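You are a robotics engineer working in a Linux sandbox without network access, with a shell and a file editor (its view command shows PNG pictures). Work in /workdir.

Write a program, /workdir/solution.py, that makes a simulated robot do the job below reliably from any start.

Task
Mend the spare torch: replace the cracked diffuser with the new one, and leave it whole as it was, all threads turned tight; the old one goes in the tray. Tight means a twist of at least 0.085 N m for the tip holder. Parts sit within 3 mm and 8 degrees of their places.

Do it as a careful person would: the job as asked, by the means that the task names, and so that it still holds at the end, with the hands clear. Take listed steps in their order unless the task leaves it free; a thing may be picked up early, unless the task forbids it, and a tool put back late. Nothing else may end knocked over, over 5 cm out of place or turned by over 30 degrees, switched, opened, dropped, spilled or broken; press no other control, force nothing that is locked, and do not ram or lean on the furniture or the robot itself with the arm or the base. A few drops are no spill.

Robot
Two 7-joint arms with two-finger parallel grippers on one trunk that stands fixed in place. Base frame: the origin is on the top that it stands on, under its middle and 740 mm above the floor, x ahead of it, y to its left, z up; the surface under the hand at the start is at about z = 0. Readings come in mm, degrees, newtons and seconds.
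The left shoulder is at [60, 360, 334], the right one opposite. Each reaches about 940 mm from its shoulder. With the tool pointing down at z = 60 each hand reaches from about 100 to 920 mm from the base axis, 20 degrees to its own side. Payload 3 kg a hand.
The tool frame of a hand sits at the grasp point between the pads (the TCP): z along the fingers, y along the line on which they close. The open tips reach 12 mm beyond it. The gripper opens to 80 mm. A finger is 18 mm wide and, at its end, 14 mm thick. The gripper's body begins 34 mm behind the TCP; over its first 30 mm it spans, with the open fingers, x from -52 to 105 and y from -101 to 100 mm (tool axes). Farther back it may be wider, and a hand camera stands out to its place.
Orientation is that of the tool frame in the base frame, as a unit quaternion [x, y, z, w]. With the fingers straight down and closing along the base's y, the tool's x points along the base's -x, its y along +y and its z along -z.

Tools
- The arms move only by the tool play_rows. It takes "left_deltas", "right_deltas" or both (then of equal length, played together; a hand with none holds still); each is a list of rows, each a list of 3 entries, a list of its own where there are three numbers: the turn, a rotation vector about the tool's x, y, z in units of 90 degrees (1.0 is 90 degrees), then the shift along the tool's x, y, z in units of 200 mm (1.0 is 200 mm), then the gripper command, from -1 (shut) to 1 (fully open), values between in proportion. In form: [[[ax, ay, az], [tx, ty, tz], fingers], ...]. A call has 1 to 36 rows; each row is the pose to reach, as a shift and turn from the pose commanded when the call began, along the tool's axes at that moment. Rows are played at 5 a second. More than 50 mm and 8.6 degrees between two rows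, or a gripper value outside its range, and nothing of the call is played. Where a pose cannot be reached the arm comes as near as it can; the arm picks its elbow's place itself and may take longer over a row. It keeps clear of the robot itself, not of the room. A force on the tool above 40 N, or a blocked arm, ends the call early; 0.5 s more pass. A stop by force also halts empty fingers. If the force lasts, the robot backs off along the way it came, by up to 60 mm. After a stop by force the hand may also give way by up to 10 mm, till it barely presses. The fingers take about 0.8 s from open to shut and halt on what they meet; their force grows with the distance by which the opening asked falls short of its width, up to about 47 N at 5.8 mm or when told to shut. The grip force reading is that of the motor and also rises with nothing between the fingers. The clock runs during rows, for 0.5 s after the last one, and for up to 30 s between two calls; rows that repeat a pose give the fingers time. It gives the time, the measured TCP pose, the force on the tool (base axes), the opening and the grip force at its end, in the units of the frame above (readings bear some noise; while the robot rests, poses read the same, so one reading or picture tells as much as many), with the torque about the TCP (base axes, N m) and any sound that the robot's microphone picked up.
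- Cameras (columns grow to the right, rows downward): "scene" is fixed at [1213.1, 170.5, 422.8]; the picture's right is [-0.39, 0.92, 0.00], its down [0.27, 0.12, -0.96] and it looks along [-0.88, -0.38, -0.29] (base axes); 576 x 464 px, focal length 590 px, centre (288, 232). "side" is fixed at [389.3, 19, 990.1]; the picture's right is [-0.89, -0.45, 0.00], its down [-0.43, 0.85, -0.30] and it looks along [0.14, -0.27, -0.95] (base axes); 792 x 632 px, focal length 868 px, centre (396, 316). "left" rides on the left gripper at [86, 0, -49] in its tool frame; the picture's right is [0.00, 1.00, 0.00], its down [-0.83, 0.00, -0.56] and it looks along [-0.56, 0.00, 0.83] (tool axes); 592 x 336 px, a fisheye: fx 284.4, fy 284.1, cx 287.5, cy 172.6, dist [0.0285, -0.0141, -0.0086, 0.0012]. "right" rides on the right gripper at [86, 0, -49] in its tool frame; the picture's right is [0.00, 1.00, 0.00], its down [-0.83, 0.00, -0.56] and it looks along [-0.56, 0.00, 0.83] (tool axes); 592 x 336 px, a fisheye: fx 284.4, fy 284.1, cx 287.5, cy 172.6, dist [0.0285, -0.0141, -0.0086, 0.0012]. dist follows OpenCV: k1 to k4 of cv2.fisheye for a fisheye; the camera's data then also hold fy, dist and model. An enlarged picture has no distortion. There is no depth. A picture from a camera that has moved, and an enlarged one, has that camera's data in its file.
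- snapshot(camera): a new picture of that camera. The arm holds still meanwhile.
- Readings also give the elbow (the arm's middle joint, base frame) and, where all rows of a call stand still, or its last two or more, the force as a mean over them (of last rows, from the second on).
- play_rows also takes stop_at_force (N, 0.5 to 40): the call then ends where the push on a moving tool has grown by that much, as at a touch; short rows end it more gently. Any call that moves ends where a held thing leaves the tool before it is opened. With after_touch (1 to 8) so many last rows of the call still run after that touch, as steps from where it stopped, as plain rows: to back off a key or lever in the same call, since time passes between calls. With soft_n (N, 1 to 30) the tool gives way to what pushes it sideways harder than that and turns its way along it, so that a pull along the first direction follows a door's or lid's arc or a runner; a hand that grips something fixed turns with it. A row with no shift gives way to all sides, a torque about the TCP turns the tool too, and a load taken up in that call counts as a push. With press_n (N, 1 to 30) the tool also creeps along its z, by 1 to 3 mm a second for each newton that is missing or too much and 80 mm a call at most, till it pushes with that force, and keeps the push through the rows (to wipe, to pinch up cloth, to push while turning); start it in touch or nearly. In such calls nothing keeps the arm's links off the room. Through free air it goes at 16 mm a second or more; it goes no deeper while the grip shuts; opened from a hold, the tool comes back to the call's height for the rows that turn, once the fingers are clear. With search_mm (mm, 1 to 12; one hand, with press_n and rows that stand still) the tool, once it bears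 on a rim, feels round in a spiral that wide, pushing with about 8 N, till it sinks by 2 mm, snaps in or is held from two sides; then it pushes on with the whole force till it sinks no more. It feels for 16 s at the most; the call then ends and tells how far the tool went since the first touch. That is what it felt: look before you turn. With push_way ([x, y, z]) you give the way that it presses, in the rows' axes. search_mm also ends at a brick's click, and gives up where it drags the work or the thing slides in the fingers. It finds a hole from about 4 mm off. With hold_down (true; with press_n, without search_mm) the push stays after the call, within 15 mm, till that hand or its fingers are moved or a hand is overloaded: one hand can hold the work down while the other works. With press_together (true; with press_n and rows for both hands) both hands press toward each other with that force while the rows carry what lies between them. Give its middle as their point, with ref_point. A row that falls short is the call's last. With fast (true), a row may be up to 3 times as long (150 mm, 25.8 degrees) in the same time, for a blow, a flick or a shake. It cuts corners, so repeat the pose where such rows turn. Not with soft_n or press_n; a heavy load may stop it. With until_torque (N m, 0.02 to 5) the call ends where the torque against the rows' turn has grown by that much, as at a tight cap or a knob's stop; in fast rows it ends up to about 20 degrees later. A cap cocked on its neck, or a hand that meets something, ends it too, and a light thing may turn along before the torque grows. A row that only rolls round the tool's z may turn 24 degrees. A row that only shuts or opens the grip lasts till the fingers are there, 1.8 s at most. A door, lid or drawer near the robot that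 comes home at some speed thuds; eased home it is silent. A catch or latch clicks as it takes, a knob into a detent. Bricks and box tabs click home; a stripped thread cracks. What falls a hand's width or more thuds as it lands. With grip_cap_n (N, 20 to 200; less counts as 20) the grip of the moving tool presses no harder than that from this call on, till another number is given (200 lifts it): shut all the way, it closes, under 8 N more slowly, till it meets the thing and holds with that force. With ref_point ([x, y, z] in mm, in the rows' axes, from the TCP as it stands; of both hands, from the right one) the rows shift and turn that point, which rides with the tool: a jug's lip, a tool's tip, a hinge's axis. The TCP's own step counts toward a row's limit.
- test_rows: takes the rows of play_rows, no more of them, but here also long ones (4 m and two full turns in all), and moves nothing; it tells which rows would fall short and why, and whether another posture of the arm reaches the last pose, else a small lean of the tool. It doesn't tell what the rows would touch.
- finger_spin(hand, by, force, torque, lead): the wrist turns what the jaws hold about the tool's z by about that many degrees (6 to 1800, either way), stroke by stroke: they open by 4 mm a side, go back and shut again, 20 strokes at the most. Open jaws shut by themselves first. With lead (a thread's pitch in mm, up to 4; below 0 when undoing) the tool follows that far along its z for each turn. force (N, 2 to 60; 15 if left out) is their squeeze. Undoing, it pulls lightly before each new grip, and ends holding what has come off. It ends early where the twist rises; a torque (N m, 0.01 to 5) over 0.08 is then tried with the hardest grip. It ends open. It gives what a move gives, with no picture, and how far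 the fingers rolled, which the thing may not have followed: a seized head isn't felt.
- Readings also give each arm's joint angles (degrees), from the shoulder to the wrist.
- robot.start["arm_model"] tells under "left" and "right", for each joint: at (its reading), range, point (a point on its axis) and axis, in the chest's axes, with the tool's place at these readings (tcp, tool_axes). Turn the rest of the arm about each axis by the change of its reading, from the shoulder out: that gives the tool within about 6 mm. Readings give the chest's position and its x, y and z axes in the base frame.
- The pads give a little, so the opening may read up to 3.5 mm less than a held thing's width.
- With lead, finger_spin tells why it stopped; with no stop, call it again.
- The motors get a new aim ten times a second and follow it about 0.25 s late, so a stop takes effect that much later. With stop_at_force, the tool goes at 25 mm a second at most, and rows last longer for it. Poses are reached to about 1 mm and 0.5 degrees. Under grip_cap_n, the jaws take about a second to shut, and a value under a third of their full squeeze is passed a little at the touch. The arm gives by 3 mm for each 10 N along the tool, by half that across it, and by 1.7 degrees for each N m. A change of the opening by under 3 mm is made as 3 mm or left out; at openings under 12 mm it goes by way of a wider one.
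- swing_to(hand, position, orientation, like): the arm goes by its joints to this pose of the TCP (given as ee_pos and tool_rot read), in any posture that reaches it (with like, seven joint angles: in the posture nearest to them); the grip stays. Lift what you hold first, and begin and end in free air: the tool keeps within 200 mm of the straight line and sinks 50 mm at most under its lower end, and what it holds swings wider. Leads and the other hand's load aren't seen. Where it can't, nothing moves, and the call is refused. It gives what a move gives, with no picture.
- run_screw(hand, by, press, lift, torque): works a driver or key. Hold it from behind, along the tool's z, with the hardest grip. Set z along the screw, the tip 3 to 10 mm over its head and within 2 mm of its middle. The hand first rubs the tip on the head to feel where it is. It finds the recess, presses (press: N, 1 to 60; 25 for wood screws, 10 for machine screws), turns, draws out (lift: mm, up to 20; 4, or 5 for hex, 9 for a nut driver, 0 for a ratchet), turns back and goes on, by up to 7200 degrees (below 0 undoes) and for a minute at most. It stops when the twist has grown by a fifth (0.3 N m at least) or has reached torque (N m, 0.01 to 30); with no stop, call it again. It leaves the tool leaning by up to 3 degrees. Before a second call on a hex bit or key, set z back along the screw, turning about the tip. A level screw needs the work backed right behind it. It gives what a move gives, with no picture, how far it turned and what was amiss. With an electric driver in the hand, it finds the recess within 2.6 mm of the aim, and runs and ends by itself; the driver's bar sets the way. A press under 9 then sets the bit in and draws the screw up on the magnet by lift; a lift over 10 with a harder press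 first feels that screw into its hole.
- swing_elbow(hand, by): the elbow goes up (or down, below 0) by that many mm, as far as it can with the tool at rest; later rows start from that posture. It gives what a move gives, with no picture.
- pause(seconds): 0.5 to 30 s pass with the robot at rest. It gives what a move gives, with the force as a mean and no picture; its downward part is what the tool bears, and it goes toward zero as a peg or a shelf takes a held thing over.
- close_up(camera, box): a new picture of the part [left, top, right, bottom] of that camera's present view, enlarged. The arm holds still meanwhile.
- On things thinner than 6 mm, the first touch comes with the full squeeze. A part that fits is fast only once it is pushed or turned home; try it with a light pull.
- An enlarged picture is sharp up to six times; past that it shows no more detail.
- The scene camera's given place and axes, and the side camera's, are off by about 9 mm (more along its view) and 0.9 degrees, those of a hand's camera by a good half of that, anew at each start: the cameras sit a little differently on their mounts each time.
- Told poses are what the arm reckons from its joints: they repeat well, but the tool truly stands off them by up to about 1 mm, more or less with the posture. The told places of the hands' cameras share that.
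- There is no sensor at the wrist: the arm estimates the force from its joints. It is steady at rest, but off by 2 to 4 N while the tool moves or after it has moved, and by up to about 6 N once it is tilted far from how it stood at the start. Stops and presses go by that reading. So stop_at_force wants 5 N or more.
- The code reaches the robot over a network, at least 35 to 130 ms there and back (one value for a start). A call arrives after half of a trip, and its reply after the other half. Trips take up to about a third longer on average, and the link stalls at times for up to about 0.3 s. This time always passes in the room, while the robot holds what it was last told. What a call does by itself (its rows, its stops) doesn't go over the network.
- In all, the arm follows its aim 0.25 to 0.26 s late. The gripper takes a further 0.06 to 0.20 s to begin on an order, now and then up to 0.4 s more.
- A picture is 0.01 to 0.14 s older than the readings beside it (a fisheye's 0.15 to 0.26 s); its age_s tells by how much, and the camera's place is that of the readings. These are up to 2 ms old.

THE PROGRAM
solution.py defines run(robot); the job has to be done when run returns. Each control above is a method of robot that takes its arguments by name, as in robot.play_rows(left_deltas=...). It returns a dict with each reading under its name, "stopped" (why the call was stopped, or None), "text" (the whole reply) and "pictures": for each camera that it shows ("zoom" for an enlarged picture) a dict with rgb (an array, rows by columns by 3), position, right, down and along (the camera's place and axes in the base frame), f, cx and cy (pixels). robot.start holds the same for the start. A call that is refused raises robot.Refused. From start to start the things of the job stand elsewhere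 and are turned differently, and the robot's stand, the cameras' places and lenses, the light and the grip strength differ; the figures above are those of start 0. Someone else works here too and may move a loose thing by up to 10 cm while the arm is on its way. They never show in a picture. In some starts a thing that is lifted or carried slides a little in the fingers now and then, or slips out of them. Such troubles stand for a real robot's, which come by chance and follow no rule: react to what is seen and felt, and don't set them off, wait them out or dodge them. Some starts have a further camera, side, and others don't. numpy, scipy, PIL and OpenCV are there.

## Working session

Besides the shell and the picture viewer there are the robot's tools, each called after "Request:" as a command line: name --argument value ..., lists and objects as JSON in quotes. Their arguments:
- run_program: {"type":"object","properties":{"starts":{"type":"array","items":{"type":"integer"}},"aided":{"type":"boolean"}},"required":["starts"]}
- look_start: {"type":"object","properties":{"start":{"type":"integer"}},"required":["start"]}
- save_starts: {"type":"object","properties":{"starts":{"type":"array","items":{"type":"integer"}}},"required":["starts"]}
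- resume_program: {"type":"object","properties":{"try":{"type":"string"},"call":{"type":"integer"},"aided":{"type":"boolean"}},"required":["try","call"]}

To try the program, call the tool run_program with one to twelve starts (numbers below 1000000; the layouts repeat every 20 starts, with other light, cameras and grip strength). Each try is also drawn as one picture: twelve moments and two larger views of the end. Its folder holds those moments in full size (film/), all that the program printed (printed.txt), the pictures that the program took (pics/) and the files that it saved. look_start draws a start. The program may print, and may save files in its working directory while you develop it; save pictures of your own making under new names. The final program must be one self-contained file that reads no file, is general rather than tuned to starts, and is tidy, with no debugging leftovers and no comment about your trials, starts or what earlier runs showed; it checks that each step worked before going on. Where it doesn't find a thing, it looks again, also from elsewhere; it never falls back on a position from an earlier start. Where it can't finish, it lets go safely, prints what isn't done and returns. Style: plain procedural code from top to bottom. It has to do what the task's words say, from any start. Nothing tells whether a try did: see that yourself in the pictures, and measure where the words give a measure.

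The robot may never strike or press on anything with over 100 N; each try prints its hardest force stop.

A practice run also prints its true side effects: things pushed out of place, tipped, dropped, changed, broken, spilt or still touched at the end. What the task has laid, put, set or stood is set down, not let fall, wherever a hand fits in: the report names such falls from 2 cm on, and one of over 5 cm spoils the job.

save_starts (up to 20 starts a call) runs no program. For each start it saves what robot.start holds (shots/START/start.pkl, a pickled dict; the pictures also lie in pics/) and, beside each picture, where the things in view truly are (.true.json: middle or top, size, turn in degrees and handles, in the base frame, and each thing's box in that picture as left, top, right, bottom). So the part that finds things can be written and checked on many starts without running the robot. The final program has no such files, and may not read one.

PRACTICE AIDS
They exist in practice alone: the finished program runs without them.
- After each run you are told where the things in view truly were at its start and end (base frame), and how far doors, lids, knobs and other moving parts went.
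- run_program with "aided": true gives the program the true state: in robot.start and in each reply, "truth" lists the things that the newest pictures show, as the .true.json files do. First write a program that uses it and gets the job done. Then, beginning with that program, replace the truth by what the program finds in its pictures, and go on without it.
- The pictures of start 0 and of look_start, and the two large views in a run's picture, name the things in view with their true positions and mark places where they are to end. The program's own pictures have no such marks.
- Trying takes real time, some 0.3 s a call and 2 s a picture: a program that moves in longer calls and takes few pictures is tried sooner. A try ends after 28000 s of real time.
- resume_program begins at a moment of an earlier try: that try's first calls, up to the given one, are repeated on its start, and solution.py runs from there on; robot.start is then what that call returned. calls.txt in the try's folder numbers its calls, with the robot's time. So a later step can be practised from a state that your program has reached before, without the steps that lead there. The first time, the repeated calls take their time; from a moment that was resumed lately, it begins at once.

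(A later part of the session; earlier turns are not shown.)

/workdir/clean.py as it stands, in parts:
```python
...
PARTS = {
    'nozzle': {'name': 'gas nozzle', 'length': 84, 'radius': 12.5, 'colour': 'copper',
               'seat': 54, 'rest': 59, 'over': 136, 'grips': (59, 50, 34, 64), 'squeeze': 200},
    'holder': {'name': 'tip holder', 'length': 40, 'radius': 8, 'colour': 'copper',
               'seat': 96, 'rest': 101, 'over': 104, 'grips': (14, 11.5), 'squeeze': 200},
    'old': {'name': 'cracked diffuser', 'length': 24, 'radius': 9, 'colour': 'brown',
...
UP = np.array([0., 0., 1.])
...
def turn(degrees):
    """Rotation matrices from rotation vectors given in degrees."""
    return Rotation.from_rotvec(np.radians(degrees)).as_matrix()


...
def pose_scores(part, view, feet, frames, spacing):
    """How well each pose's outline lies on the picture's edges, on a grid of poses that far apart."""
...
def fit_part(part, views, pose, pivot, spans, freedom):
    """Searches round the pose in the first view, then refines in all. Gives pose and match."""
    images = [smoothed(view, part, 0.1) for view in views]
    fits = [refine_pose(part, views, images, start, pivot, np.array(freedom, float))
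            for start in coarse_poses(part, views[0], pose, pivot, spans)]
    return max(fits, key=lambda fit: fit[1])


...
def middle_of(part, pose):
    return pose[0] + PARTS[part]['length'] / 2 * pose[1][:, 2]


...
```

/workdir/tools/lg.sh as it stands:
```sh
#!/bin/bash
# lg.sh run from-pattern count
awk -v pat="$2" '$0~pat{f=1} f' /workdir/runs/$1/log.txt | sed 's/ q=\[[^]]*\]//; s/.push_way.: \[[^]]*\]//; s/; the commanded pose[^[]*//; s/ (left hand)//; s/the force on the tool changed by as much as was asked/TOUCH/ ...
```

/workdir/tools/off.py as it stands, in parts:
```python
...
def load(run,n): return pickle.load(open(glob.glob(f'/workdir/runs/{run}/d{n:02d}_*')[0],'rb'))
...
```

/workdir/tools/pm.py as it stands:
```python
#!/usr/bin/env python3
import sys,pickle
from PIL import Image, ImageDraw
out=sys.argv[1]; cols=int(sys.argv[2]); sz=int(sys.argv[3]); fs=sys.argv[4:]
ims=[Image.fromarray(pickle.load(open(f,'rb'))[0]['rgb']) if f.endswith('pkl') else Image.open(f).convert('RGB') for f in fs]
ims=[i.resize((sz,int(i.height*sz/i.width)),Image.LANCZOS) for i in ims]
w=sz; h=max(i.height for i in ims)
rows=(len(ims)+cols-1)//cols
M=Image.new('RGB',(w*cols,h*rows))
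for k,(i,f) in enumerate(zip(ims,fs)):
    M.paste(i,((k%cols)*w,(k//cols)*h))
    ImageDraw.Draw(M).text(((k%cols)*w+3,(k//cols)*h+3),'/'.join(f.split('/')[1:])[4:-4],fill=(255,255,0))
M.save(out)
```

```bash
cd /workdir; tools/lg.sh 027_start12 "PRACTICE DROP" 70 230; ls runs/027_start12 | head -30
```

```text
  PRACTICE DROP of holder call 1 row 5/27
  #71 t=240.2 p=[424.8, -63.6, 146.4] yaw=43.0 z=[0.11 0.04] F=[-0.5, -0.4, 0.4] o=0.0 g=36.8   ['heard: thud']
> recover [] t=240.2 call=71
  #73 t=243.0 p=[424.8, -63.6, 146.4] yaw=43.0 z=[0.11 0.04] F=[-0.3, -0.5, 0.4] o=10.1 g=0.1   
  #74 t=244.8 p=[424.5, -63.5, 182.4] yaw=42.9 z=[0.11 0.04] F=[-0.2, -0.5, -1.4] o=10.1 g=0.0   
> locate ['holder'] t=244.8 call=74
  #75 t=250.1 p=[425.4, -90.6, 182.2] yaw=-90.2 z=[-0.08 -0.08] F=[-0.3, 1.0, 0.6] o=33.9 g=0.1   
  #76 t=251.3 p=[424.9, -90.0, 160.2] yaw=-90.0 z=[-0.24 -0.08] F=[-0.6, -0.4, 0.7] o=33.9 g=0.0   
   fit017 holder (0, 0, 7.5, 0, 0, 30) -> [424.01 -89.97  93.48] ax [0. 0.] spin 47.5 match 0.26 (0.6s)
   fit018 holder (3, 3, 13.5, 8, 8, 30) -> [422.23 -94.83  93.01] ax [5.71 4.51] spin 44.6 match 0.27 (4.3s)
  #79 t=258.8 p=[424.1, -89.9, 250.2] yaw=-90.0 z=[0.24 0.08] F=[0.1, 0.5, 0.3] o=33.9 g=0.0   
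  #80 t=260.6 p=[394.9, 19.7, 329.9] yaw=-89.8 z=[-0.16 -0.  ] F=[-0.1, -0.9, 0.8] o=33.9 g=0.1   
   wide019
  #83 t=265.1 p=[308.3, -111.2, 329.5] yaw=-89.8 z=[0.24 0.24] F=[-0.1, 0.4, -0.4] o=33.9 g=0.0   
  #84 t=267.7 p=[308.7, -111.6, 165.4] yaw=-89.9 z=[-0.32 -0.16] F=[0.3, -1.0, 0.4] o=33.9 g=0.1   
   fit020 holder (18, 18, 0, 0, 0, 30) -> [ 314.79 -125.48   -0.  ] ax [0. 0.] spin 25.9 match 0.53 (1.1s)
  #87 t=273.9 p=[307.9, -110.7, 164.9] yaw=-0.3 z=[ 0.23 -0.  ] F=[-0.3, 0.5, 0.9] o=33.9 g=0.1   
   fit021 holder (4.5, 3, 6, 8, 8, 30) -> [327.25 -95.81  10.3 ] ax [-44.55   3.55] spin 1.5 match 0.42 (3.0s)
   fit022 holder (4.5, 3, 6, 8, 8, 30) -> [310.47 -94.89  30.63] ax [38.49 -7.19] spin 3.0 match 0.46 (3.3s)
   fit023 holder (9, 9, 12, 0, 0, 30) -> [ 317.89 -115.94   -0.44] ax [0. 0.] spin 55.3 match 0.27 (3.8s)
  #90 t=295.5 p=[429.9, -130.2, 164.8] yaw=-89.8 z=[-0.16 -0.16] F=[-1.7, -0.6, 0.3] o=33.9 g=0.0   
   fit024 holder (18, 18, 0, 0, 0, 30) -> [ 422.13 -132.04    0.  ] ax [0. 0.] spin 29.0 match 0.47 (1.2s)
  #93 t=301.7 p=[429.8, -130.0, 164.9] yaw=-0.2 z=[-0.11 -0.11] F=[-0.6, 0.1, -1.0] o=33.9 g=0.0   
   fit025 holder (4.5, 3, 6, 8, 8, 30) -> [ 419.13 -134.91   10.6 ] ax [ 3.61 36.21] spin 57.7 match 0.28 (3.1s)
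   fit026 holder (4.5, 3, 6, 8, 8, 30) -> [ 414.15 -109.07   31.32] ax [ 15.01 -38.28] spin 9.4 match 0.24 (3.2s)
   fit027 holder (9, 9, 12, 0, 0, 30) -> [ 421.38 -134.23   -8.42] ax [0. 0.] spin 58.6 match 0.26 (3.4s)
  #96 t=322.0 p=[603.1, 1.9, 165.0] yaw=-89.8 z=[-0.24  0.4 ] F=[-1.2, 0.2, 0.0] o=33.9 g=0.1   
   fit028 holder (18, 18, 0, 0, 0, 30) -> [607.1  -10.31   0.  ] ax [0. 0.] spin 30.0 match 0.26 (1.1s)
  #99 t=328.1 p=[603.1, 1.4, 165.0] yaw=0.1 z=[0.23 0.  ] F=[-0.2, 0.0, -0.4] o=33.9 g=0.0   
   fit029 holder (4.5, 3, 6, 8, 8, 30) -> [606.72  -8.37  -2.32] ax [18.24 12.28] spin 23.4 match 0.31 (3.4s)
   fit030 holder (4.5, 3, 6, 8, 8, 30) -> [610.15   5.83  43.77] ax [-15.96 -15.07] spin 17.4 match 0.20 (3.2s)
   fit031 holder (9, 9, 12, 0, 0, 30) -> [607.26  -5.13   1.71] ax [0. 0.] spin 9.4 match 0.32 (3.1s)
  #102 t=346.7 p=[603.8, 1.7, 250.9] yaw=-0.0 z=[0.23 0.  ] F=[0.1, -0.1, 1.0] o=33.9 g=0.1   
  #103 t=350.3 p=[544.4, -110.0, 330.2] yaw=-89.8 z=[-0.24  0.24] F=[-0.3, 0.6, 0.6] o=33.9 g=0.1   
   wide032
  #106 t=355.1 p=[293.7, -95.9, 329.3] yaw=-90.2 z=[ 0.08 -0.08] F=[0.0, 0.0, 0.8] o=33.9 g=0.0   
  #107 t=357.7 p=[294.2, -98.4, 165.3] yaw=-90.2 z=[ 0.08 -0.08] F=[0.0, -0.9, 1.5] o=33.9 g=0.1   
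   fit033 holder (18, 18, 0, 0, 0, 30) -> [312.48 -93.56   0.  ] ax [0. 0.] spin 34.0 match 0.48 (1.2s)
  #110 t=363.9 p=[294.1, -97.6, 165.2] yaw=0.1 z=[-0.23 -0.11] F=[-0.1, -0.6, 0.8] o=33.9 g=0.0   
   fit034 holder (4.5, 3, 6, 8, 8, 30) -> [312.52 -84.89   7.48] ax [ -3.94 -29.15] spin 53.3 match 0.46 (3.3s)
   fit035 holder (4.5, 3, 6, 8, 8, 30) -> [313.68 -98.    33.03] ax [-0.87 33.35] spin 1.7 match 0.40 (3.4s)
   fit036 holder (9, 9, 12, 0, 0, 30) -> [308.44 -88.55   9.92] ax [0. 0.] spin 42.3 match 0.49 (3.4s)
  #113 t=385.6 p=[399.8, -102.7, 165.3] yaw=-90.0 z=[-0.16  0.  ] F=[-0.6, 0.6, 0.4] o=33.9 g=0.1   
   fit037 holder (18, 18, 0, 0, 0, 30) -> [ 417.9  -118.25   10.  ] ax [0. 0.] spin 50.7 match 0.27 (1.2s)
  #116 t=391.9 p=[399.4, -104.1, 165.8] yaw=-0.1 z=[ 0.11 -0.23] F=[-0.7, 0.5, 0.3] o=33.9 g=0.1   
   fit038 holder (4.5, 3, 6, 8, 8, 30) -> [ 426.73 -112.48   23.75] ax [ 4.16 40.52] spin 30.2 match 0.35 (3.6s)
   fit039 holder (4.5, 3, 6, 8, 8, 30) -> [433.46 -84.13  48.04] ax [-16.18 -30.33] spin 49.9 match 0.38 (3.3s)
   fit040 holder (9, 9, 12, 0, 0, 30) -> [ 417.96 -118.55   11.08] ax [0. 0.] spin 52.2 match 0.15 (3.3s)
  #119 t=413.4 p=[421.6, -61.0, 165.6] yaw=-90.0 z=[-0.08  0.24] F=[-0.4, 1.4, 0.4] o=33.9 g=0.1   
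   fit041 holder (18, 18, 0, 0, 0, 30) -> [425.13 -59.88  10.  ] ax [0. 0.] spin 41.3 match 0.94 (1.1s)
< locate holder [425.13 -59.88  10.  ] [0. 0. 1.]
> put_on ['holder'] t=413.4 call=121
> locate ['holder'] t=413.4 call=121
  #122 t=417.1 p=[425.1, -59.3, 165.3] yaw=-90.0 z=[-0.08  0.24] F=[-0.4, 0.9, 0.4] o=33.9 g=0.0   
   fit042 holder (18, 18, 0, 0, 0, 30) -> [425.18 -59.94  10.  ] ax [0. 0.] spin 40.4 match 0.93 (0.9s)
< locate holder [425.18 -59.94  10.  ] [0. 0. 1.]
> pick_up ['holder'] t=417.1 call=124
  #125 t=420.7 p=[425.3, -60.1, 166.1] yaw=-79.4 z=[ 0.09 -0.07] F=[-0.4, 1.0, 0.3] o=33.9 g=0.0   
  #126 t=422.7 p=[425.5, -60.4, 78.1] yaw=-79.4 z=[ 0.09 -0.07] F=[-0.1, 0.4, 0.4] o=33.9 g=0.1   
   fit043 holder (6, 6, 0, 0, 0, 0) -> [424.79 -59.25  10.  ] ax [0. 0.] spin 40.2 match 0.87 (0.3s)
  #129 t=426.2 p=[424.8, -60.4, 58.9] yaw=-79.4 z=[ 0.03 -0.32] F=[-0.5, 1.3, 2.1] o=33.9 g=0.0 saf7 stopped in row 7: TOUCH
  #130 t=427.2 p=[424.8, -59.6, 65.0] yaw=-79.4 z=[-0.19  0.31] F=[-0.6, 0.3, 0.5] o=33.9 g=0.0   
  #131 t=429.0 p=[425.8, -60.2, 58.9] yaw=-79.4 z=[ 0.01 -0.16] F=[0.0, 0.1, 1.3] o=33.9 g=0.0 saf8 stopped in row 6: TOUCH
> recover [] t=429.0 call=131
  #133 t=431.6 p=[425.8, -60.2, 58.9] yaw=-79.4 z=[ 0.01 -0.16] F=[-0.1, 0.0, 0.8] o=33.9 g=0.1   
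  #134 t=433.4 p=[425.5, -59.9, 94.6] yaw=-79.4 z=[ 0.01 -0.16] F=[-0.6, 0.2, -0.9] o=33.9 g=0.0   
> locate ['holder'] t=433.4 call=134
  #135 t=435.2 p=[425.1, -60.3, 165.7] yaw=-79.4 z=[-0.03  0.32] F=[0.5, 0.0, 0.4] o=33.9 g=0.0   
  #136 t=436.4 p=[425.0, -59.6, 165.0] yaw=-89.8 z=[-0.    0.16] F=[-0.5, -0.8, -0.4] o=33.9 g=0.0   
   fit044 holder (18, 18, 0, 0, 0, 30) -> [425.05 -60.11  10.  ] ax [0. 0.] spin 40.2 match 0.89 (1.1s)
calls.txt
f001_wide.jpg
f001_wide.pkl
f002_mouth.jpg
f002_mouth.pkl
f003_mouth.jpg
f003_mouth.pkl
f004_mouth.jpg
f004_mouth.pkl
f005_mouth.jpg
f005_mouth.pkl
f006_mouth.jpg
f006_mouth.pkl
f007_mouth.jpg
f007_mouth.pkl
f008_wide.jpg
f008_wide.pkl
f009_wide.jpg
f009_wide.pkl
f010_new.jpg
f010_new.pkl
f011_nozzle.jpg
f011_nozzle.pkl
f012_nozzle.jpg
f012_nozzle.pkl
f013_nozzle.jpg
f013_nozzle.pkl
f014_nozzle.jpg
f014_nozzle.pkl
f015_holder.jpg
```

View /workdir/runs/027_start12/film.png

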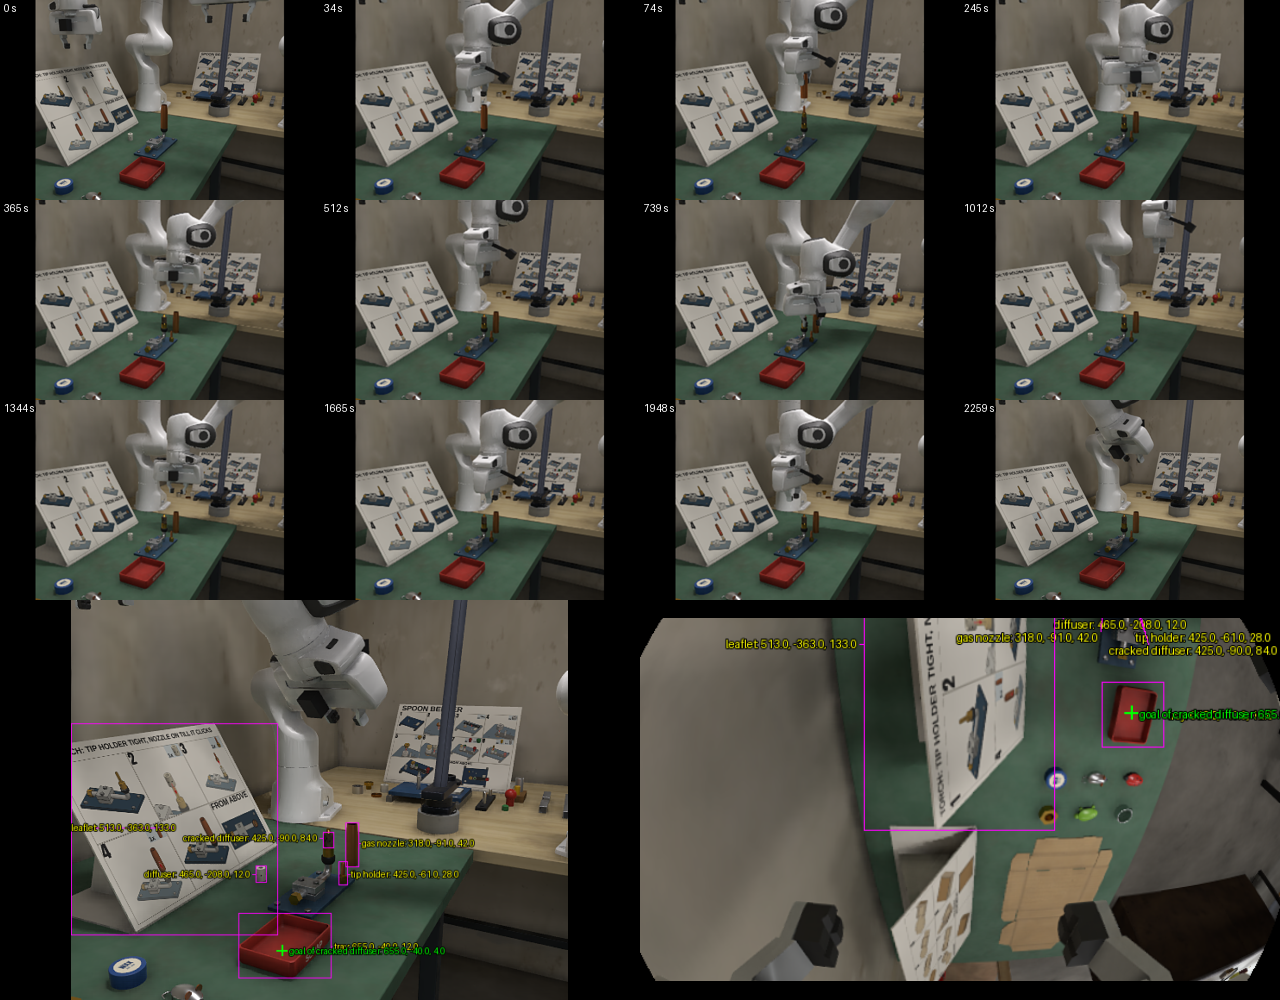

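```bash
cd /workdir; grep -n "40 N\|force" runs/027_start19/log.txt | grep -v "stop_at_force" | cut -c1-300 | head; grep -n "PRACTICE" runs/027_start19/log.txt; awk '/PRACTICE DROP/{n++} n==3' runs/027_start19/log.txt | sed 's/ q=\[[^]]*\]//' | cut -c1-260 | head -20
```

```text
71:  #65 finger_spin t=169.2 p=[475.3, -40.4, 114.9] yaw=90.0 z=[ 0.16 -0.16] F=[0.3, 0.2, -0.4] Tz=0.01 o=22.4 g=0.0 q=[73, 27, -29, 121, 22, 36, 119] {'by': -1800, 'force': 30, 'lead': -1.25}  ['fingers rolled: -900.0', 'strokes: 6']
72:  #66 finger_spin t=225.1 p=[475.7, -39.2, 122.6] yaw=90.2 z=[-0.08  0.08] F=[0.1, 1.6, -1.6] Tz=-0.11 o=13.6 g=27.6 q=[75, 27, -31, 121, 22, 38, 119] {'by': -1800, 'force': 30, 'lead': -1.25} it has come off its thread and is still held ['fingers rolled: -720.0', 'strokes: 5', 'stopped: it has c
99:  #87 finger_spin t=271.6 p=[475.4, -40.2, 121.5] yaw=89.0 z=[-0.08  0.08] F=[0.1, 0.4, -1.4] Tz=-0.08 o=13.2 g=43.6 q=[92, 34, -48, 119, 38, 43, 108] {'by': -1800, 'force': 30, 'lead': -1.25} it has come off its thread and is still held ['fingers rolled: -181.0', 'strokes: 3', 'stopped: it has c
151:  #126 finger_spin t=400.7 p=[475.1, -39.7, 109.3] yaw=88.9 z=[-0.32  0.  ] F=[-0.3, 1.3, -0.1] Tz=-0.08 o=22.4 g=0.1 q=[-7, 38, 51, 119, -44, 44, -199] {'by': 1800, 'force': 30, 'lead': 1.25, 'torque': 0.15}  ['fingers rolled: 1080.0', 'strokes: 7']
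152:  #127 finger_spin t=443.9 p=[475.5, -39.8, 108.7] yaw=-109.0 z=[-0.25 -0.04] F=[0.1, 1.9, -1.0] Tz=-0.07 o=22.4 g=0.1 q=[18, 27, 26, 121, -19, 36, -52] {'by': 1800, 'force': 30, 'lead': 1.25, 'torque': 0.15} the twist at the wrist rose to the torque asked for ['fingers rolled: 364.0', 'strokes:
186:  #154 finger_spin t=551.9 p=[475.3, -39.7, 113.6] yaw=95.6 z=[-0.46 -0.51] F=[-0.5, -0.4, -1.1] Tz=0.14 o=22.4 g=0.0 q=[82, 30, -38, 120, 30, 39, 119] {'by': -1800, 'force': 30, 'lead': -1.25}  ['fingers rolled: -931.0', 'strokes: 7']
187:  #155 finger_spin t=595.3 p=[475.8, -39.7, 120.8] yaw=96.0 z=[-0.37 -0.75] F=[0.5, 0.0, -2.2] Tz=0.01 o=13.6 g=27.8 q=[83, 30, -39, 120, 31, 40, 119] {'by': -1800, 'force': 30, 'lead': -1.25} it has come off its thread and is still held ['fingers rolled: -540.0', 'strokes: 4', 'stopped: it has 
196:  #160 play_rows t=604.8 p=[475.3, -38.8, 153.8] yaw=96.0 z=[0.32 0.02] F=[-1.0, -0.7, 2.4] Tz=0.28 o=0.0 g=33.8 q=[93, 29, -50, 120, 32, 44, 118]  stopped in row 3 (left hand): the force on the tool passed its limit at 40 N (the readings are from after the  
210:  #172 finger_spin t=642.2 p=[475.6, -40.3, 121.3] yaw=90.0 z=[0.   0.32] F=[-0.4, -0.7, -2.0] Tz=-0.01 o=13.2 g=44.2 q=[96, 37, -53, 119, 42, 45, 106] {'by': -1800, 'force': 30, 'lead': -1.25} it has come off its thread and is still held ['fingers rolled: -161.0', 'strokes: 3', 'stopped: it has
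263:  #211 finger_spin t=772.1 p=[475.2, -39.7, 110.0] yaw=88.9 z=[ 0.4  -0.25] F=[0.3, -0.1, -1.1] Tz=0.01 o=22.4 g=0.0 q=[-6, 38, 51, 119, -44, 43, -198] {'by': 1800, 'force': 30, 'lead': 1.25, 'torque': 0.15}  ['fingers rolled: 1080.0', 'strokes: 7']
74:  PRACTICE DROP of holder call 0 row 3/5
189:  PRACTICE DROP of holder call 0 row 4/6
307:  PRACTICE DROP of holder call 1 row 1/27
  PRACTICE DROP of holder call 1 row 1/27
  #245 play_rows t=976.9 p=[469.6, -40.5, 146.0] yaw=82.1 z=[-0.01 -0.16] F=[1.0, -0.5, -1.1] Tz=0.15 o=6.4 g=44.3   
> recover [] t=976.9 call=245
  #247 play_rows t=980.4 p=[469.4, -40.1, 176.4] yaw=82.1 z=[-0.23  0.26] F=[-0.6, 0.1, -2.0] Tz=-0.1 o=6.4 g=44.4   
> look_in_hand [] t=980.4 call=247
   fit049 holder (0, 1.5, 22.0, 0, 0, 30) -> [469.54 -39.74 145.19] ax [-0.83 -0.7 ] spin 16.9 match 0.37 (0.7s)
   fit050 holder (4.5, 0, 22.0, 0, 32, 16) -> [469.12 -40.39 135.16] ax [-0.2  -4.02] spin 22.6 match 0.86 (1.5s)
< in hand [ 0.51  0.   41.24] lean 3.7 moved 26.3
> set_down [] t=980.4 call=249
  #250 play_rows t=990.2 p=[392.6, -41.8, 175.5] yaw=-79.1 z=[-0.42  2.73] F=[0.9, -0.6, -0.9] Tz=0.02 o=6.4 g=44.2   
  #251 play_rows t=992.8 p=[365.3, -42.6, 176.9] yaw=-134.9 z=[2.74 2.38] F=[1.6, -1.5, -1.6] Tz=0.0 o=6.4 g=43.9   
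  #252 play_rows t=994.7 p=[365.8, -41.5, 68.8] yaw=-135.3 z=[2.55 2.54] F=[1.0, 0.9, -0.2] Tz=0.16 o=6.4 g=44.3   
> look_in_hand [] t=994.7 call=252
   fit051 holder (0, 1.5, 22.0, 0, 0, 30) -> [368.14 -39.33  27.95] ax [0.23 0.05] spin 44.9 match 0.84 (0.7s)
< in hand [ 0.49 -0.02 41.26] lean 3.7 moved 0.0
  #255 play_rows t=1000.2 p=[365.9, -42.3, 41.8] yaw=-135.3 z=[2.93 2.82] F=[-0.3, -0.6, -0.3] Tz=0.16 o=6.4 g=44.1 {'stop_at_force': 7} stopped in row 16 (left hand): the force on the tool changed by as much as was asked; the commanded pose now l 
> release [] t=1000.2 call=255
  #256 play_rows t=1000.9 p=[365.6, -41.9, 43.1] yaw=-135.3 z=[2.93 2.82] F=[0.3, -0.8, -1.0] Tz=0.14 o=6.4 g=43.7   
  #257 play_rows t=1002.1 p=[365.6, -41.9, 43.0] yaw=-135.3 z=[2.93 2.82] F=[0.3, -0.9, -0.6] Tz=0.12 o=22.4 g=0.1   
  #258 play_rows t=1003.6 p=[366.1, -41.8, 68.3] yaw=-135.4 z=[2.27 2.91] F=[-0.1, -0.4, -1.2] Tz=0.01 o=22.4 g=0.0   
```

```bash
cd /workdir; awk '/PRACTICE DROP/{n++} n==3' runs/027_start1/log.txt | sed 's/ q=\[[^]]*\]//' | grep -v "^  #" | cut -c1-200 | head -90
```

```text
  PRACTICE DROP of holder call 1 row 11/27
> recover [] t=1088.0 call=273
> locate ['holder'] t=1092.5 call=276
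   fit069 holder (18, 18, 0, 0, 0, 30) -> [ 406.88 -107.62    0.  ] ax [0. 0.] spin 30.1 match 0.01 (1.1s)
   fit070 holder (4.5, 3, 6, 8, 8, 30) -> [ 431.35 -103.5     6.01] ax [-27.06  -2.28] spin 28.1 match 0.23 (3.6s)
   fit071 holder (4.5, 3, 6, 8, 8, 30) -> [ 410.74 -104.31   37.67] ax [29.21  5.07] spin 7.2 match 0.13 (3.4s)
   fit072 holder (9, 9, 12, 0, 0, 30) -> [ 415.5  -114.81    1.04] ax [0. 0.] spin 4.9 match 0.04 (3.6s)
   wide073
   fit074 holder (18, 18, 0, 0, 0, 30) -> [ 415.06 -126.21    0.  ] ax [0. 0.] spin 10.7 match 0.46 (0.9s)
   fit075 holder (4.5, 3, 6, 8, 8, 30) -> [ 414.07 -133.56   -3.91] ax [ 1.86 31.96] spin 11.0 match 0.25 (3.3s)
   fit076 holder (4.5, 3, 6, 8, 8, 30) -> [ 414.09 -106.34   33.31] ax [ -0.67 -41.28] spin 17.0 match 0.22 (3.5s)
   fit077 holder (9, 9, 12, 0, 0, 30) -> [ 415.01 -126.66   -0.7 ] ax [0. 0.] spin 11.3 match 0.21 (3.5s)
   fit078 holder (18, 18, 0, 0, 0, 30) -> [117.92 -78.77   0.  ] ax [0. 0.] spin 23.6 match 0.25 (1.1s)
   fit079 holder (4.5, 3, 6, 8, 8, 30) -> [108.65 -79.34   9.15] ax [-9.21 33.24] spin 22.3 match 0.23 (3.4s)
   fit080 holder (4.5, 3, 6, 8, 8, 30) -> [107.48 -58.86  34.28] ax [  5.41 -34.23] spin 18.7 match 0.26 (3.2s)
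   fit081 holder (9, 9, 12, 0, 0, 30) -> [118.   -78.53   0.39] ax [0. 0.] spin 26.1 match 0.19 (2.5s)
   fit082 holder (18, 18, 0, 0, 0, 30) -> [542.03 -93.96  10.  ] ax [0. 0.] spin 30.6 match 0.30 (0.9s)
   fit083 holder (4.5, 3, 6, 8, 8, 30) -> [549.8  -86.07   8.07] ax [-25.07  -3.  ] spin 4.2 match 0.33 (3.4s)
   fit084 holder (4.5, 3, 6, 8, 8, 30) -> [529.53 -88.1   52.94] ax [25.48 -3.92] spin 29.7 match 0.29 (3.0s)
   fit085 holder (9, 9, 12, 0, 0, 30) -> [545.37 -91.79   5.29] ax [0. 0.] spin 2.6 match 0.25 (3.2s)
   wide086
   fit087 holder (18, 18, 0, 0, 0, 30) -> [ 398.52 -110.46    0.  ] ax [0. 0.] spin 39.9 match 0.01 (1.1s)
   fit088 holder (4.5, 3, 6, 8, 8, 30) -> [ 435.42 -103.79    7.58] ax [-55.03  -7.48] spin 21.6 match 0.11 (3.5s)
   fit089 holder (4.5, 3, 6, 8, 8, 30) -> [ 398.16 -110.1    23.77] ax [52.47  8.98] spin 26.6 match 0.05 (3.0s)
   fit090 holder (9, 9, 12, 0, 0, 30) -> [ 399.02 -115.44   -3.64] ax [0. 0.] spin 54.4 match 0.01 (3.7s)
   fit091 holder (18, 18, 0, 0, 0, 30) -> [306.91 -89.5    0.  ] ax [0. 0.] spin 52.7 match 0.37 (1.1s)
   fit092 holder (4.5, 3, 6, 8, 8, 30) -> [311.77 -86.44   3.94] ax [-26.53  -9.22] spin 50.8 match 0.39 (3.6s)
   fit093 holder (4.5, 3, 6, 8, 8, 30) -> [294.05 -87.19  42.52] ax [30.54  1.09] spin 23.9 match 0.34 (3.2s)
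   fit094 holder (9, 9, 12, 0, 0, 30) -> [307.3  -86.95   6.47] ax [0. 0.] spin 39.7 match 0.33 (3.2s)
   fit095 holder (18, 18, 0, 0, 0, 30) -> [ 423.72 -105.59   10.  ] ax [0. 0.] spin 2.7 match 0.42 (1.2s)
   fit096 holder (4.5, 3, 6, 8, 8, 30) -> [446.96 -93.28  12.96] ax [-34.17   2.82] spin 39.0 match 0.39 (3.4s)
   fit097 holder (4.5, 3, 6, 8, 8, 30) -> [422.31 -87.73  54.19] ax [ 32.59 -16.25] spin 15.4 match 0.37 (3.3s)
   fit098 holder (9, 9, 12, 0, 0, 30) -> [433.09 -95.84  23.66] ax [0. 0.] spin 37.5 match 0.25 (3.3s)
   wide099
   fit100 holder (18, 18, 0, 0, 0, 30) -> [432.41  28.22   0.  ] ax [0. 0.] spin 24.5 match 0.35 (1.1s)
   fit101 holder (4.5, 3, 6, 8, 8, 30) -> [427.17  35.9   10.56] ax [16.25 -6.9 ] spin 8.1 match 0.29 (3.3s)
   fit102 holder (4.5, 3, 6, 8, 8, 30) -> [441.44  26.28  42.36] ax [-27.94  18.29] spin 36.4 match 0.29 (2.7s)
   fit103 holder (9, 9, 12, 0, 0, 30) -> [431.07  16.81  10.54] ax [0. 0.] spin 24.8 match 0.32 (3.1s)
   fit104 holder (18, 18, 0, 0, 0, 30) -> [604.19 -23.69   0.  ] ax [0. 0.] spin 34.6 match 0.15 (1.1s)
   fit105 holder (4.5, 3, 6, 8, 8, 30) -> [611.17  -0.55  -0.99] ax [-23.73 -41.75] spin 5.3 match 0.23 (3.4s)
   fit106 holder (4.5, 3, 6, 8, 8, 30) -> [598.98 -34.58  17.36] ax [ 8.48 51.07] spin 21.6 match 0.18 (3.5s)
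   fit107 holder (9, 9, 12, 0, 0, 30) -> [604.18 -23.64  -2.99] ax [0. 0.] spin 34.8 match 0.14 (3.2s)
   fit108 holder (18, 18, 0, 0, 0, 30) -> [541.28 -89.87  10.  ] ax [0. 0.] spin 8.6 match 0.31 (1.2s)
   fit109 holder (4.5, 3, 6, 8, 8, 30) -> [547.51 -89.07  12.09] ax [-23.66  10.58] spin 29.8 match 0.36 (3.2s)
   fit110 holder (4.5, 3, 6, 8, 8, 30) -> [530.25 -87.48  52.98] ax [24.96 -4.81] spin 36.8 match 0.29 (2.9s)
   fit111 holder (9, 9, 12, 0, 0, 30) -> [541.9  -86.36  19.56] ax [0. 0.] spin 1.2 match 0.26 (2.9s)
   wide112
   fit113 holder (18, 18, 0, 0, 0, 30) -> [ 398.64 -112.51    0.  ] ax [0. 0.] spin 39.9 match 0.01 (0.9s)
   fit114 holder (4.5, 3, 6, 8, 8, 30) -> [ 420.97 -116.91    5.24] ax [-30.33   3.56] spin 39.6 match 0.09 (2.6s)
   fit115 holder (4.5, 3, 6, 8, 8, 30) -> [ 400.55 -114.26   30.97] ax [27.79 -3.6 ] spin 24.7 match 0.08 (2.8s)
   fit116 holder (9, 9, 12, 0, 0, 30) -> [ 395.5  -114.7     2.96] ax [0. 0.] spin 47.9 match 0.01 (3.7s)
   fit117 holder (18, 18, 0, 0, 0, 30) -> [421.03  23.38  -0.  ] ax [0. 0.] spin 23.2 match 0.42 (1.0s)
   fit118 holder (4.5, 3, 6, 8, 8, 30) -> [437.78  16.32   8.97] ax [-7.13 31.48] spin 17.9 match 0.36 (3.3s)
   fit119 holder (4.5, 3, 6, 8, 8, 30) -> [432.07  32.51  42.51] ax [  7.18 -30.04] spin 2.6 match 0.34 (3.8s)
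   fit120 holder (9, 9, 12, 0, 0, 30) -> [418.41  23.14  10.23] ax [0. 0.] spin 40.1 match 0.44 (3.7s)
   fit121 holder (18, 18, 0, 0, 0, 30) -> [307.29 -89.17   0.  ] ax [0. 0.] spin 46.8 match 0.38 (1.1s)
   fit122 holder (4.5, 3, 6, 8, 8, 30) -> [312.48 -86.58   2.26] ax [-32.23  -9.01] spin 52.5 match 0.41 (3.0s)
   fit123 holder (4.5, 3, 6, 8, 8, 30) -> [287.81 -92.64  29.06] ax [44.27  8.18] spin 50.7 match 0.33 (3.3s)
   fit124 holder (9, 9, 12, 0, 0, 30) -> [308.9  -86.19   2.38] ax [0. 0.] spin 36.2 match 0.31 (3.3s)
   wide125
   fit126 holder (18, 18, 0, 0, 0, 30) -> [604.13 -69.16  -0.  ] ax [0. 0.] spin 31.7 match 0.16 (1.0s)
   fit127 holder (4.5, 3, 6, 8, 8, 30) -> [607.34 -27.42   4.12] ax [-15.61 -51.95] spin 18.6 match 0.14 (3.3s)
   fit128 holder (4.5, 3, 6, 8, 8, 30) -> [597.04 -60.    28.28] ax [ 8.05 48.99] spin 59.9 match 0.14 (3.2s)
   fit129 holder (9, 9, 12, 0, 0, 30) -> [607.06 -73.62   0.79] ax [0. 0.] spin 39.5 match 0.17 (3.6s)
   fit130 holder (18, 18, 0, 0, 0, 30) -> [542.04 -85.45  10.  ] ax [0. 0.] spin 27.9 match 0.29 (1.0s)
   fit131 holder (4.5, 3, 6, 8, 8, 30) -> [546.72 -92.64  13.73] ax [-21.43  15.99] spin 19.0 match 0.35 (3.1s)
   fit132 holder (4.5, 3, 6, 8, 8, 30) -> [529.92 -87.3   53.53] ax [24.52 -5.11] spin 30.1 match 0.31 (3.3s)
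   fit133 holder (9, 9, 12, 0, 0, 30) -> [541.97 -86.48  19.78] ax [0. 0.] spin 0.6 match 0.24 (3.1s)
   fit134 holder (18, 18, 0, 0, 0, 30) -> [ 424.8  -109.79   10.  ] ax [0. 0.] spin 30.2 match 0.34 (0.8s)
   fit135 holder (4.5, 3, 6, 8, 8, 30) -> [436.05 -93.2   22.28] ax [-25.94  12.86] spin 52.7 match 0.37 (2.9s)
   fit136 holder (4.5, 3, 6, 8, 8, 30) -> [422.61 -88.82  53.03] ax [ 17.93 -13.63] spin 54.8 match 0.43 (2.5s)
   fit137 holder (9, 9, 12, 0, 0, 30) -> [429.73 -99.43  19.11] ax [0. 0.] spin 1.4 match 0.24 (2.5s)
   fit138 holder (0, 0, 7.5, 0, 0, 30) -> [425.5  -89.55  92.38] ax [0. 0.] spin 24.3 match 0.19 (0.6s)
   fit139 holder (3, 3, 13.5, 8, 8, 30) -> [425.9  -92.42  97.17] ax [ 4.63 10.37] spin 30.4 match 0.26 (3.6s)
```

```bash
cd /workdir; python tools/pm.py /tmp/a.png 3 420 runs/027_start1/f091_holder.jpg runs/027_start1/f092_holder.jpg runs/027_start1/f121_holder.jpg runs/027_start1/f122_holder.jpg runs/027_start1/f073_wide.jpg runs/027_start1/f086_wide.jpg; cat tools/fal.py | head -60
```

```text
# offline: rerun the fallen search on all saved two-view fits
import pickle,sys,glob,time
exec(open('/workdir/clean.py').read())
from multiprocessing import Pool
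np.set_printoptions(precision=1,suppress=True,linewidth=200)
def job(f):
    cv2.setNumThreads(1)
    part,views,pose,pivot,spans,freedom,r=pickle.load(open(f,'rb'))
    if len(views)!=2 or tuple(spans[:3])!=(9,9,12): return
    for v in views: v['rgb']=cv2.imdecode(v['rgb'],1)
    n=int(f.split('/f')[-1][:3]); old=[pickle.load(open(f.replace(f'f{n:03d}',f'f{k:03d}'),'rb'))[-1] for k in (n-2,n-1,n)]
    o=max(old,key=lambda x:x[1]); spin=part=='holder'
    spot=pose[0][:2]*0+views[1]['eye'][:2]-86*views[1]['tool'][:2,0]; floor=pose[0][2]
    t=time.process_time(); fallen=fallen_pose(part,views,spot,floor); t1=time.process_time()-t
    fits=[fit_part(part, views, end, middle_of(part, end), (4.5, 3, 6, 8, 8, 30 * spin), (1, 1, 1, 1, 1, spin)) for end in (fallen, reversed_pose(part, fallen))]
    b=max(fits+[old[2]],key=lambda x:x[1])
    return f"{f[5:-4]:34s} old {o[1]:.2f} new {b[1]:.2f} {middle_of(part,b[0])} rise {np.degrees(np.arcsin(b[0][1][2,2])):4.0f} d={np.linalg.norm(b[0][0]-o[0][0]):5.1f} rough {np.linalg.norm(middle_of(part,fallen)-middle_of(part,b[0])):.1f} t={t1:.0f}/{time.process_time()-t:.0f}"
if __name__=='__main__':
    fs=[f for a in sys.argv[1:] for f in sorted(glob.glob(f'runs/{a}/f*.pkl')) if 'wide' not in f]
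    with Pool(2) as p:
        for r in p.imap(job,fs):
            if r: print(r,flush=True)
```

View /tmp/a.png

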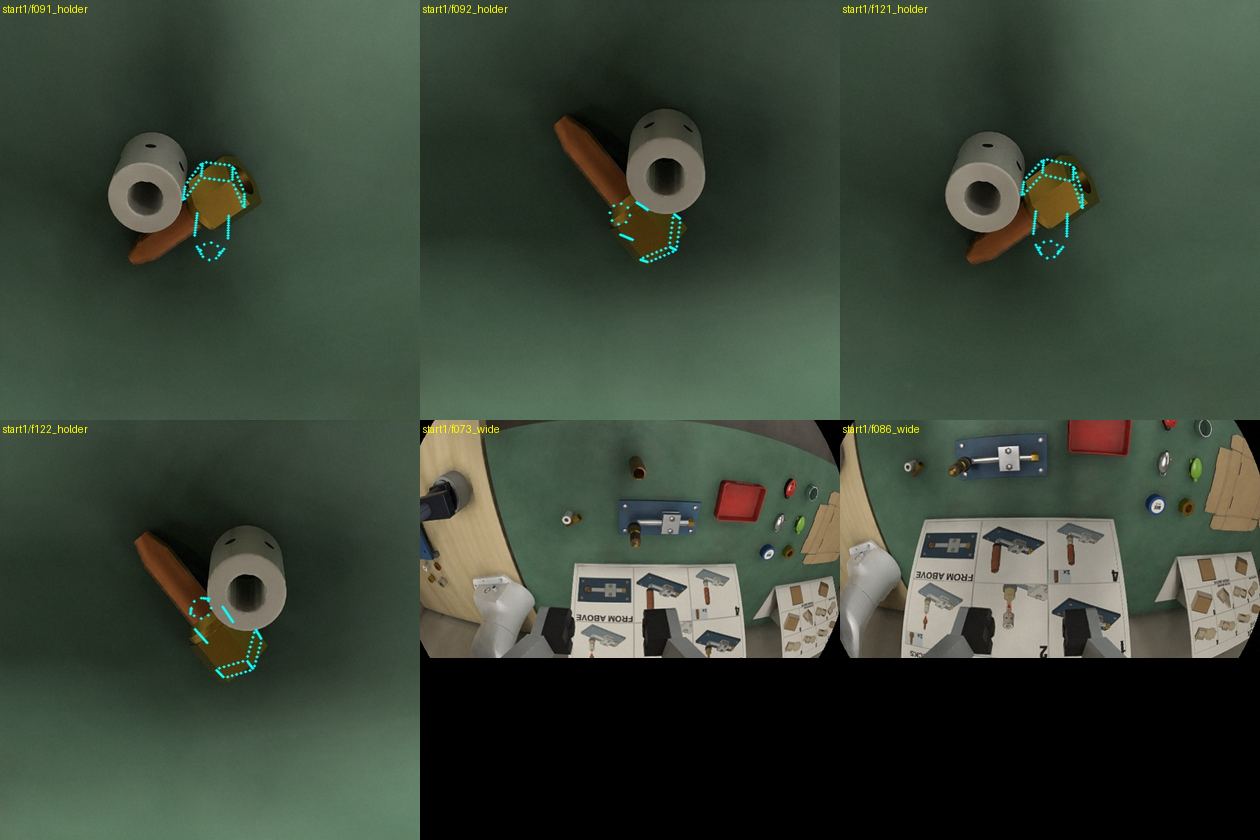

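```bash
cd /workdir; cat > /tmp/t1.py <<'EOF'
import pickle,sys,glob,time
exec(open('/workdir/clean.py').read())
np.set_printoptions(precision=1,suppress=True,linewidth=200)
for f in ('runs/027_start1/f094_holder.pkl','runs/027_start1/f124_holder.pkl'):
    part,views,pose,pivot,spans,freedom,r=pickle.load(open(f,'rb'))
    for v in views: v['rgb']=cv2.imdecode(v['rgb'],1)
    spot=views[1]['eye'][:2]-86*views[1]['tool'][:2,0]; floor=0
    print(spot)
    length, radius = PARTS[part]['length'], PARTS[part]['radius']
    spacing = 1.5 + length / 35
    shifts = np.arange(-10, 11) * spacing
    x, y, heading, rise = np.array(list(itertools.product(shifts, shifts, range(0, 360, 9), (-9,0, 9, 18, 30, 45, 60)))).T
    frames = turn(heading[:, None] * UP) @ turn((90 - rise)[:, None] * [0, 1, 0])
    heights = floor + radius * np.cos(np.radians(rise)) + length / 2 * np.sin(np.radians(rise))
    feet = np.stack([spot[0] + x, spot[1] + y, heights], 1) - length / 2 * frames[:, :, 2]
    s=np.array([pose_scores(part, view, feet, frames, spacing) for view in views])
    t=s.sum(0)
    for rr in (-9,0,9,18,30,45,60):
        k=np.flatnonzero(rise==rr); k=k[t[k].argmax()]
        end=(feet[k],frames[k])
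        b=fit_part(part, views, end, middle_of(part, end), (4.5, 3, 6, 8, 8, 30), (1, 1, 1, 1, 1, 1))
        print(rr,spot+[x[k],y[k]],heading[k],s[:,k],'->',middle_of(part,b[0]),b[0][1][:,2]*57,'%.2f'%b[1])
EOF
python /tmp/t1.py
```

```text
[314.3 -95.7]
-9 [298.5 -95.7] 225.0 [10.7 16.9] -> [298.9 -96.3   5.7] [-44.4 -35.   -7.5] 0.63
0 [306.4 -90.4] 225.0 [13.5 15.5] -> [298.9 -94.4  11. ] [-47.  -30.3  11. ] 0.46
9 [303.8 -90.4] 216.0 [15.2 11.2] -> [298.7 -96.    5.6] [-43.  -36.7  -6.9] 0.47
18 [303.8 -90.4] 216.0 [15.6 12.9] -> [300.4 -94.4   7.5] [-44.7 -23.7  26.3] 0.41
30 [303.8 -87.8] 216.0 [14.6 17. ] -> [299.  -92.2  16.7] [-43.3 -20.1  31.1] 0.40
45 [303.8 -87.8] 207.0 [15.8 18.1] -> [301.3 -89.1  25.6] [-26.9  -9.3  49.4] 0.38
60 [303.8 -87.8] 189.0 [15.5 18. ] -> [302.2 -89.   23.5] [-27.2 -10.   49.1] 0.42
[314.7 -94.9]
-9 [298.8 -97.6] 216.0 [10.7 17. ] -> [299.  -96.3   5.6] [-44.5 -34.9  -7.3] 0.64
0 [306.8 -89.6] 225.0 [13.4 15.9] -> [299.4 -94.2  10.8] [-46.8 -32.    5.9] 0.47
9 [304.1 -89.6] 216.0 [14.4 13.1] -> [299.2 -93.7  12.6] [-46.9 -30.3  11.4] 0.46
18 [304.1 -89.6] 216.0 [15.1 14.9] -> [298.9 -95.6   7.7] [-46.5 -28.8  16.1] 0.43
30 [304.1 -89.6] 207.0 [17.2 15.9] -> [299.9 -93.   13.3] [-40.9 -16.5  36.1] 0.40
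45 [304.1 -89.6] 198.0 [16.6 16.1] -> [301.8 -89.9  23.3] [-26.1  -8.4  50. ] 0.40
60 [304.1 -87. ] 189.0 [14.3 18.3] -> [305.6 -89.3  19.7] [-19.8  -7.   53. ] 0.38
```

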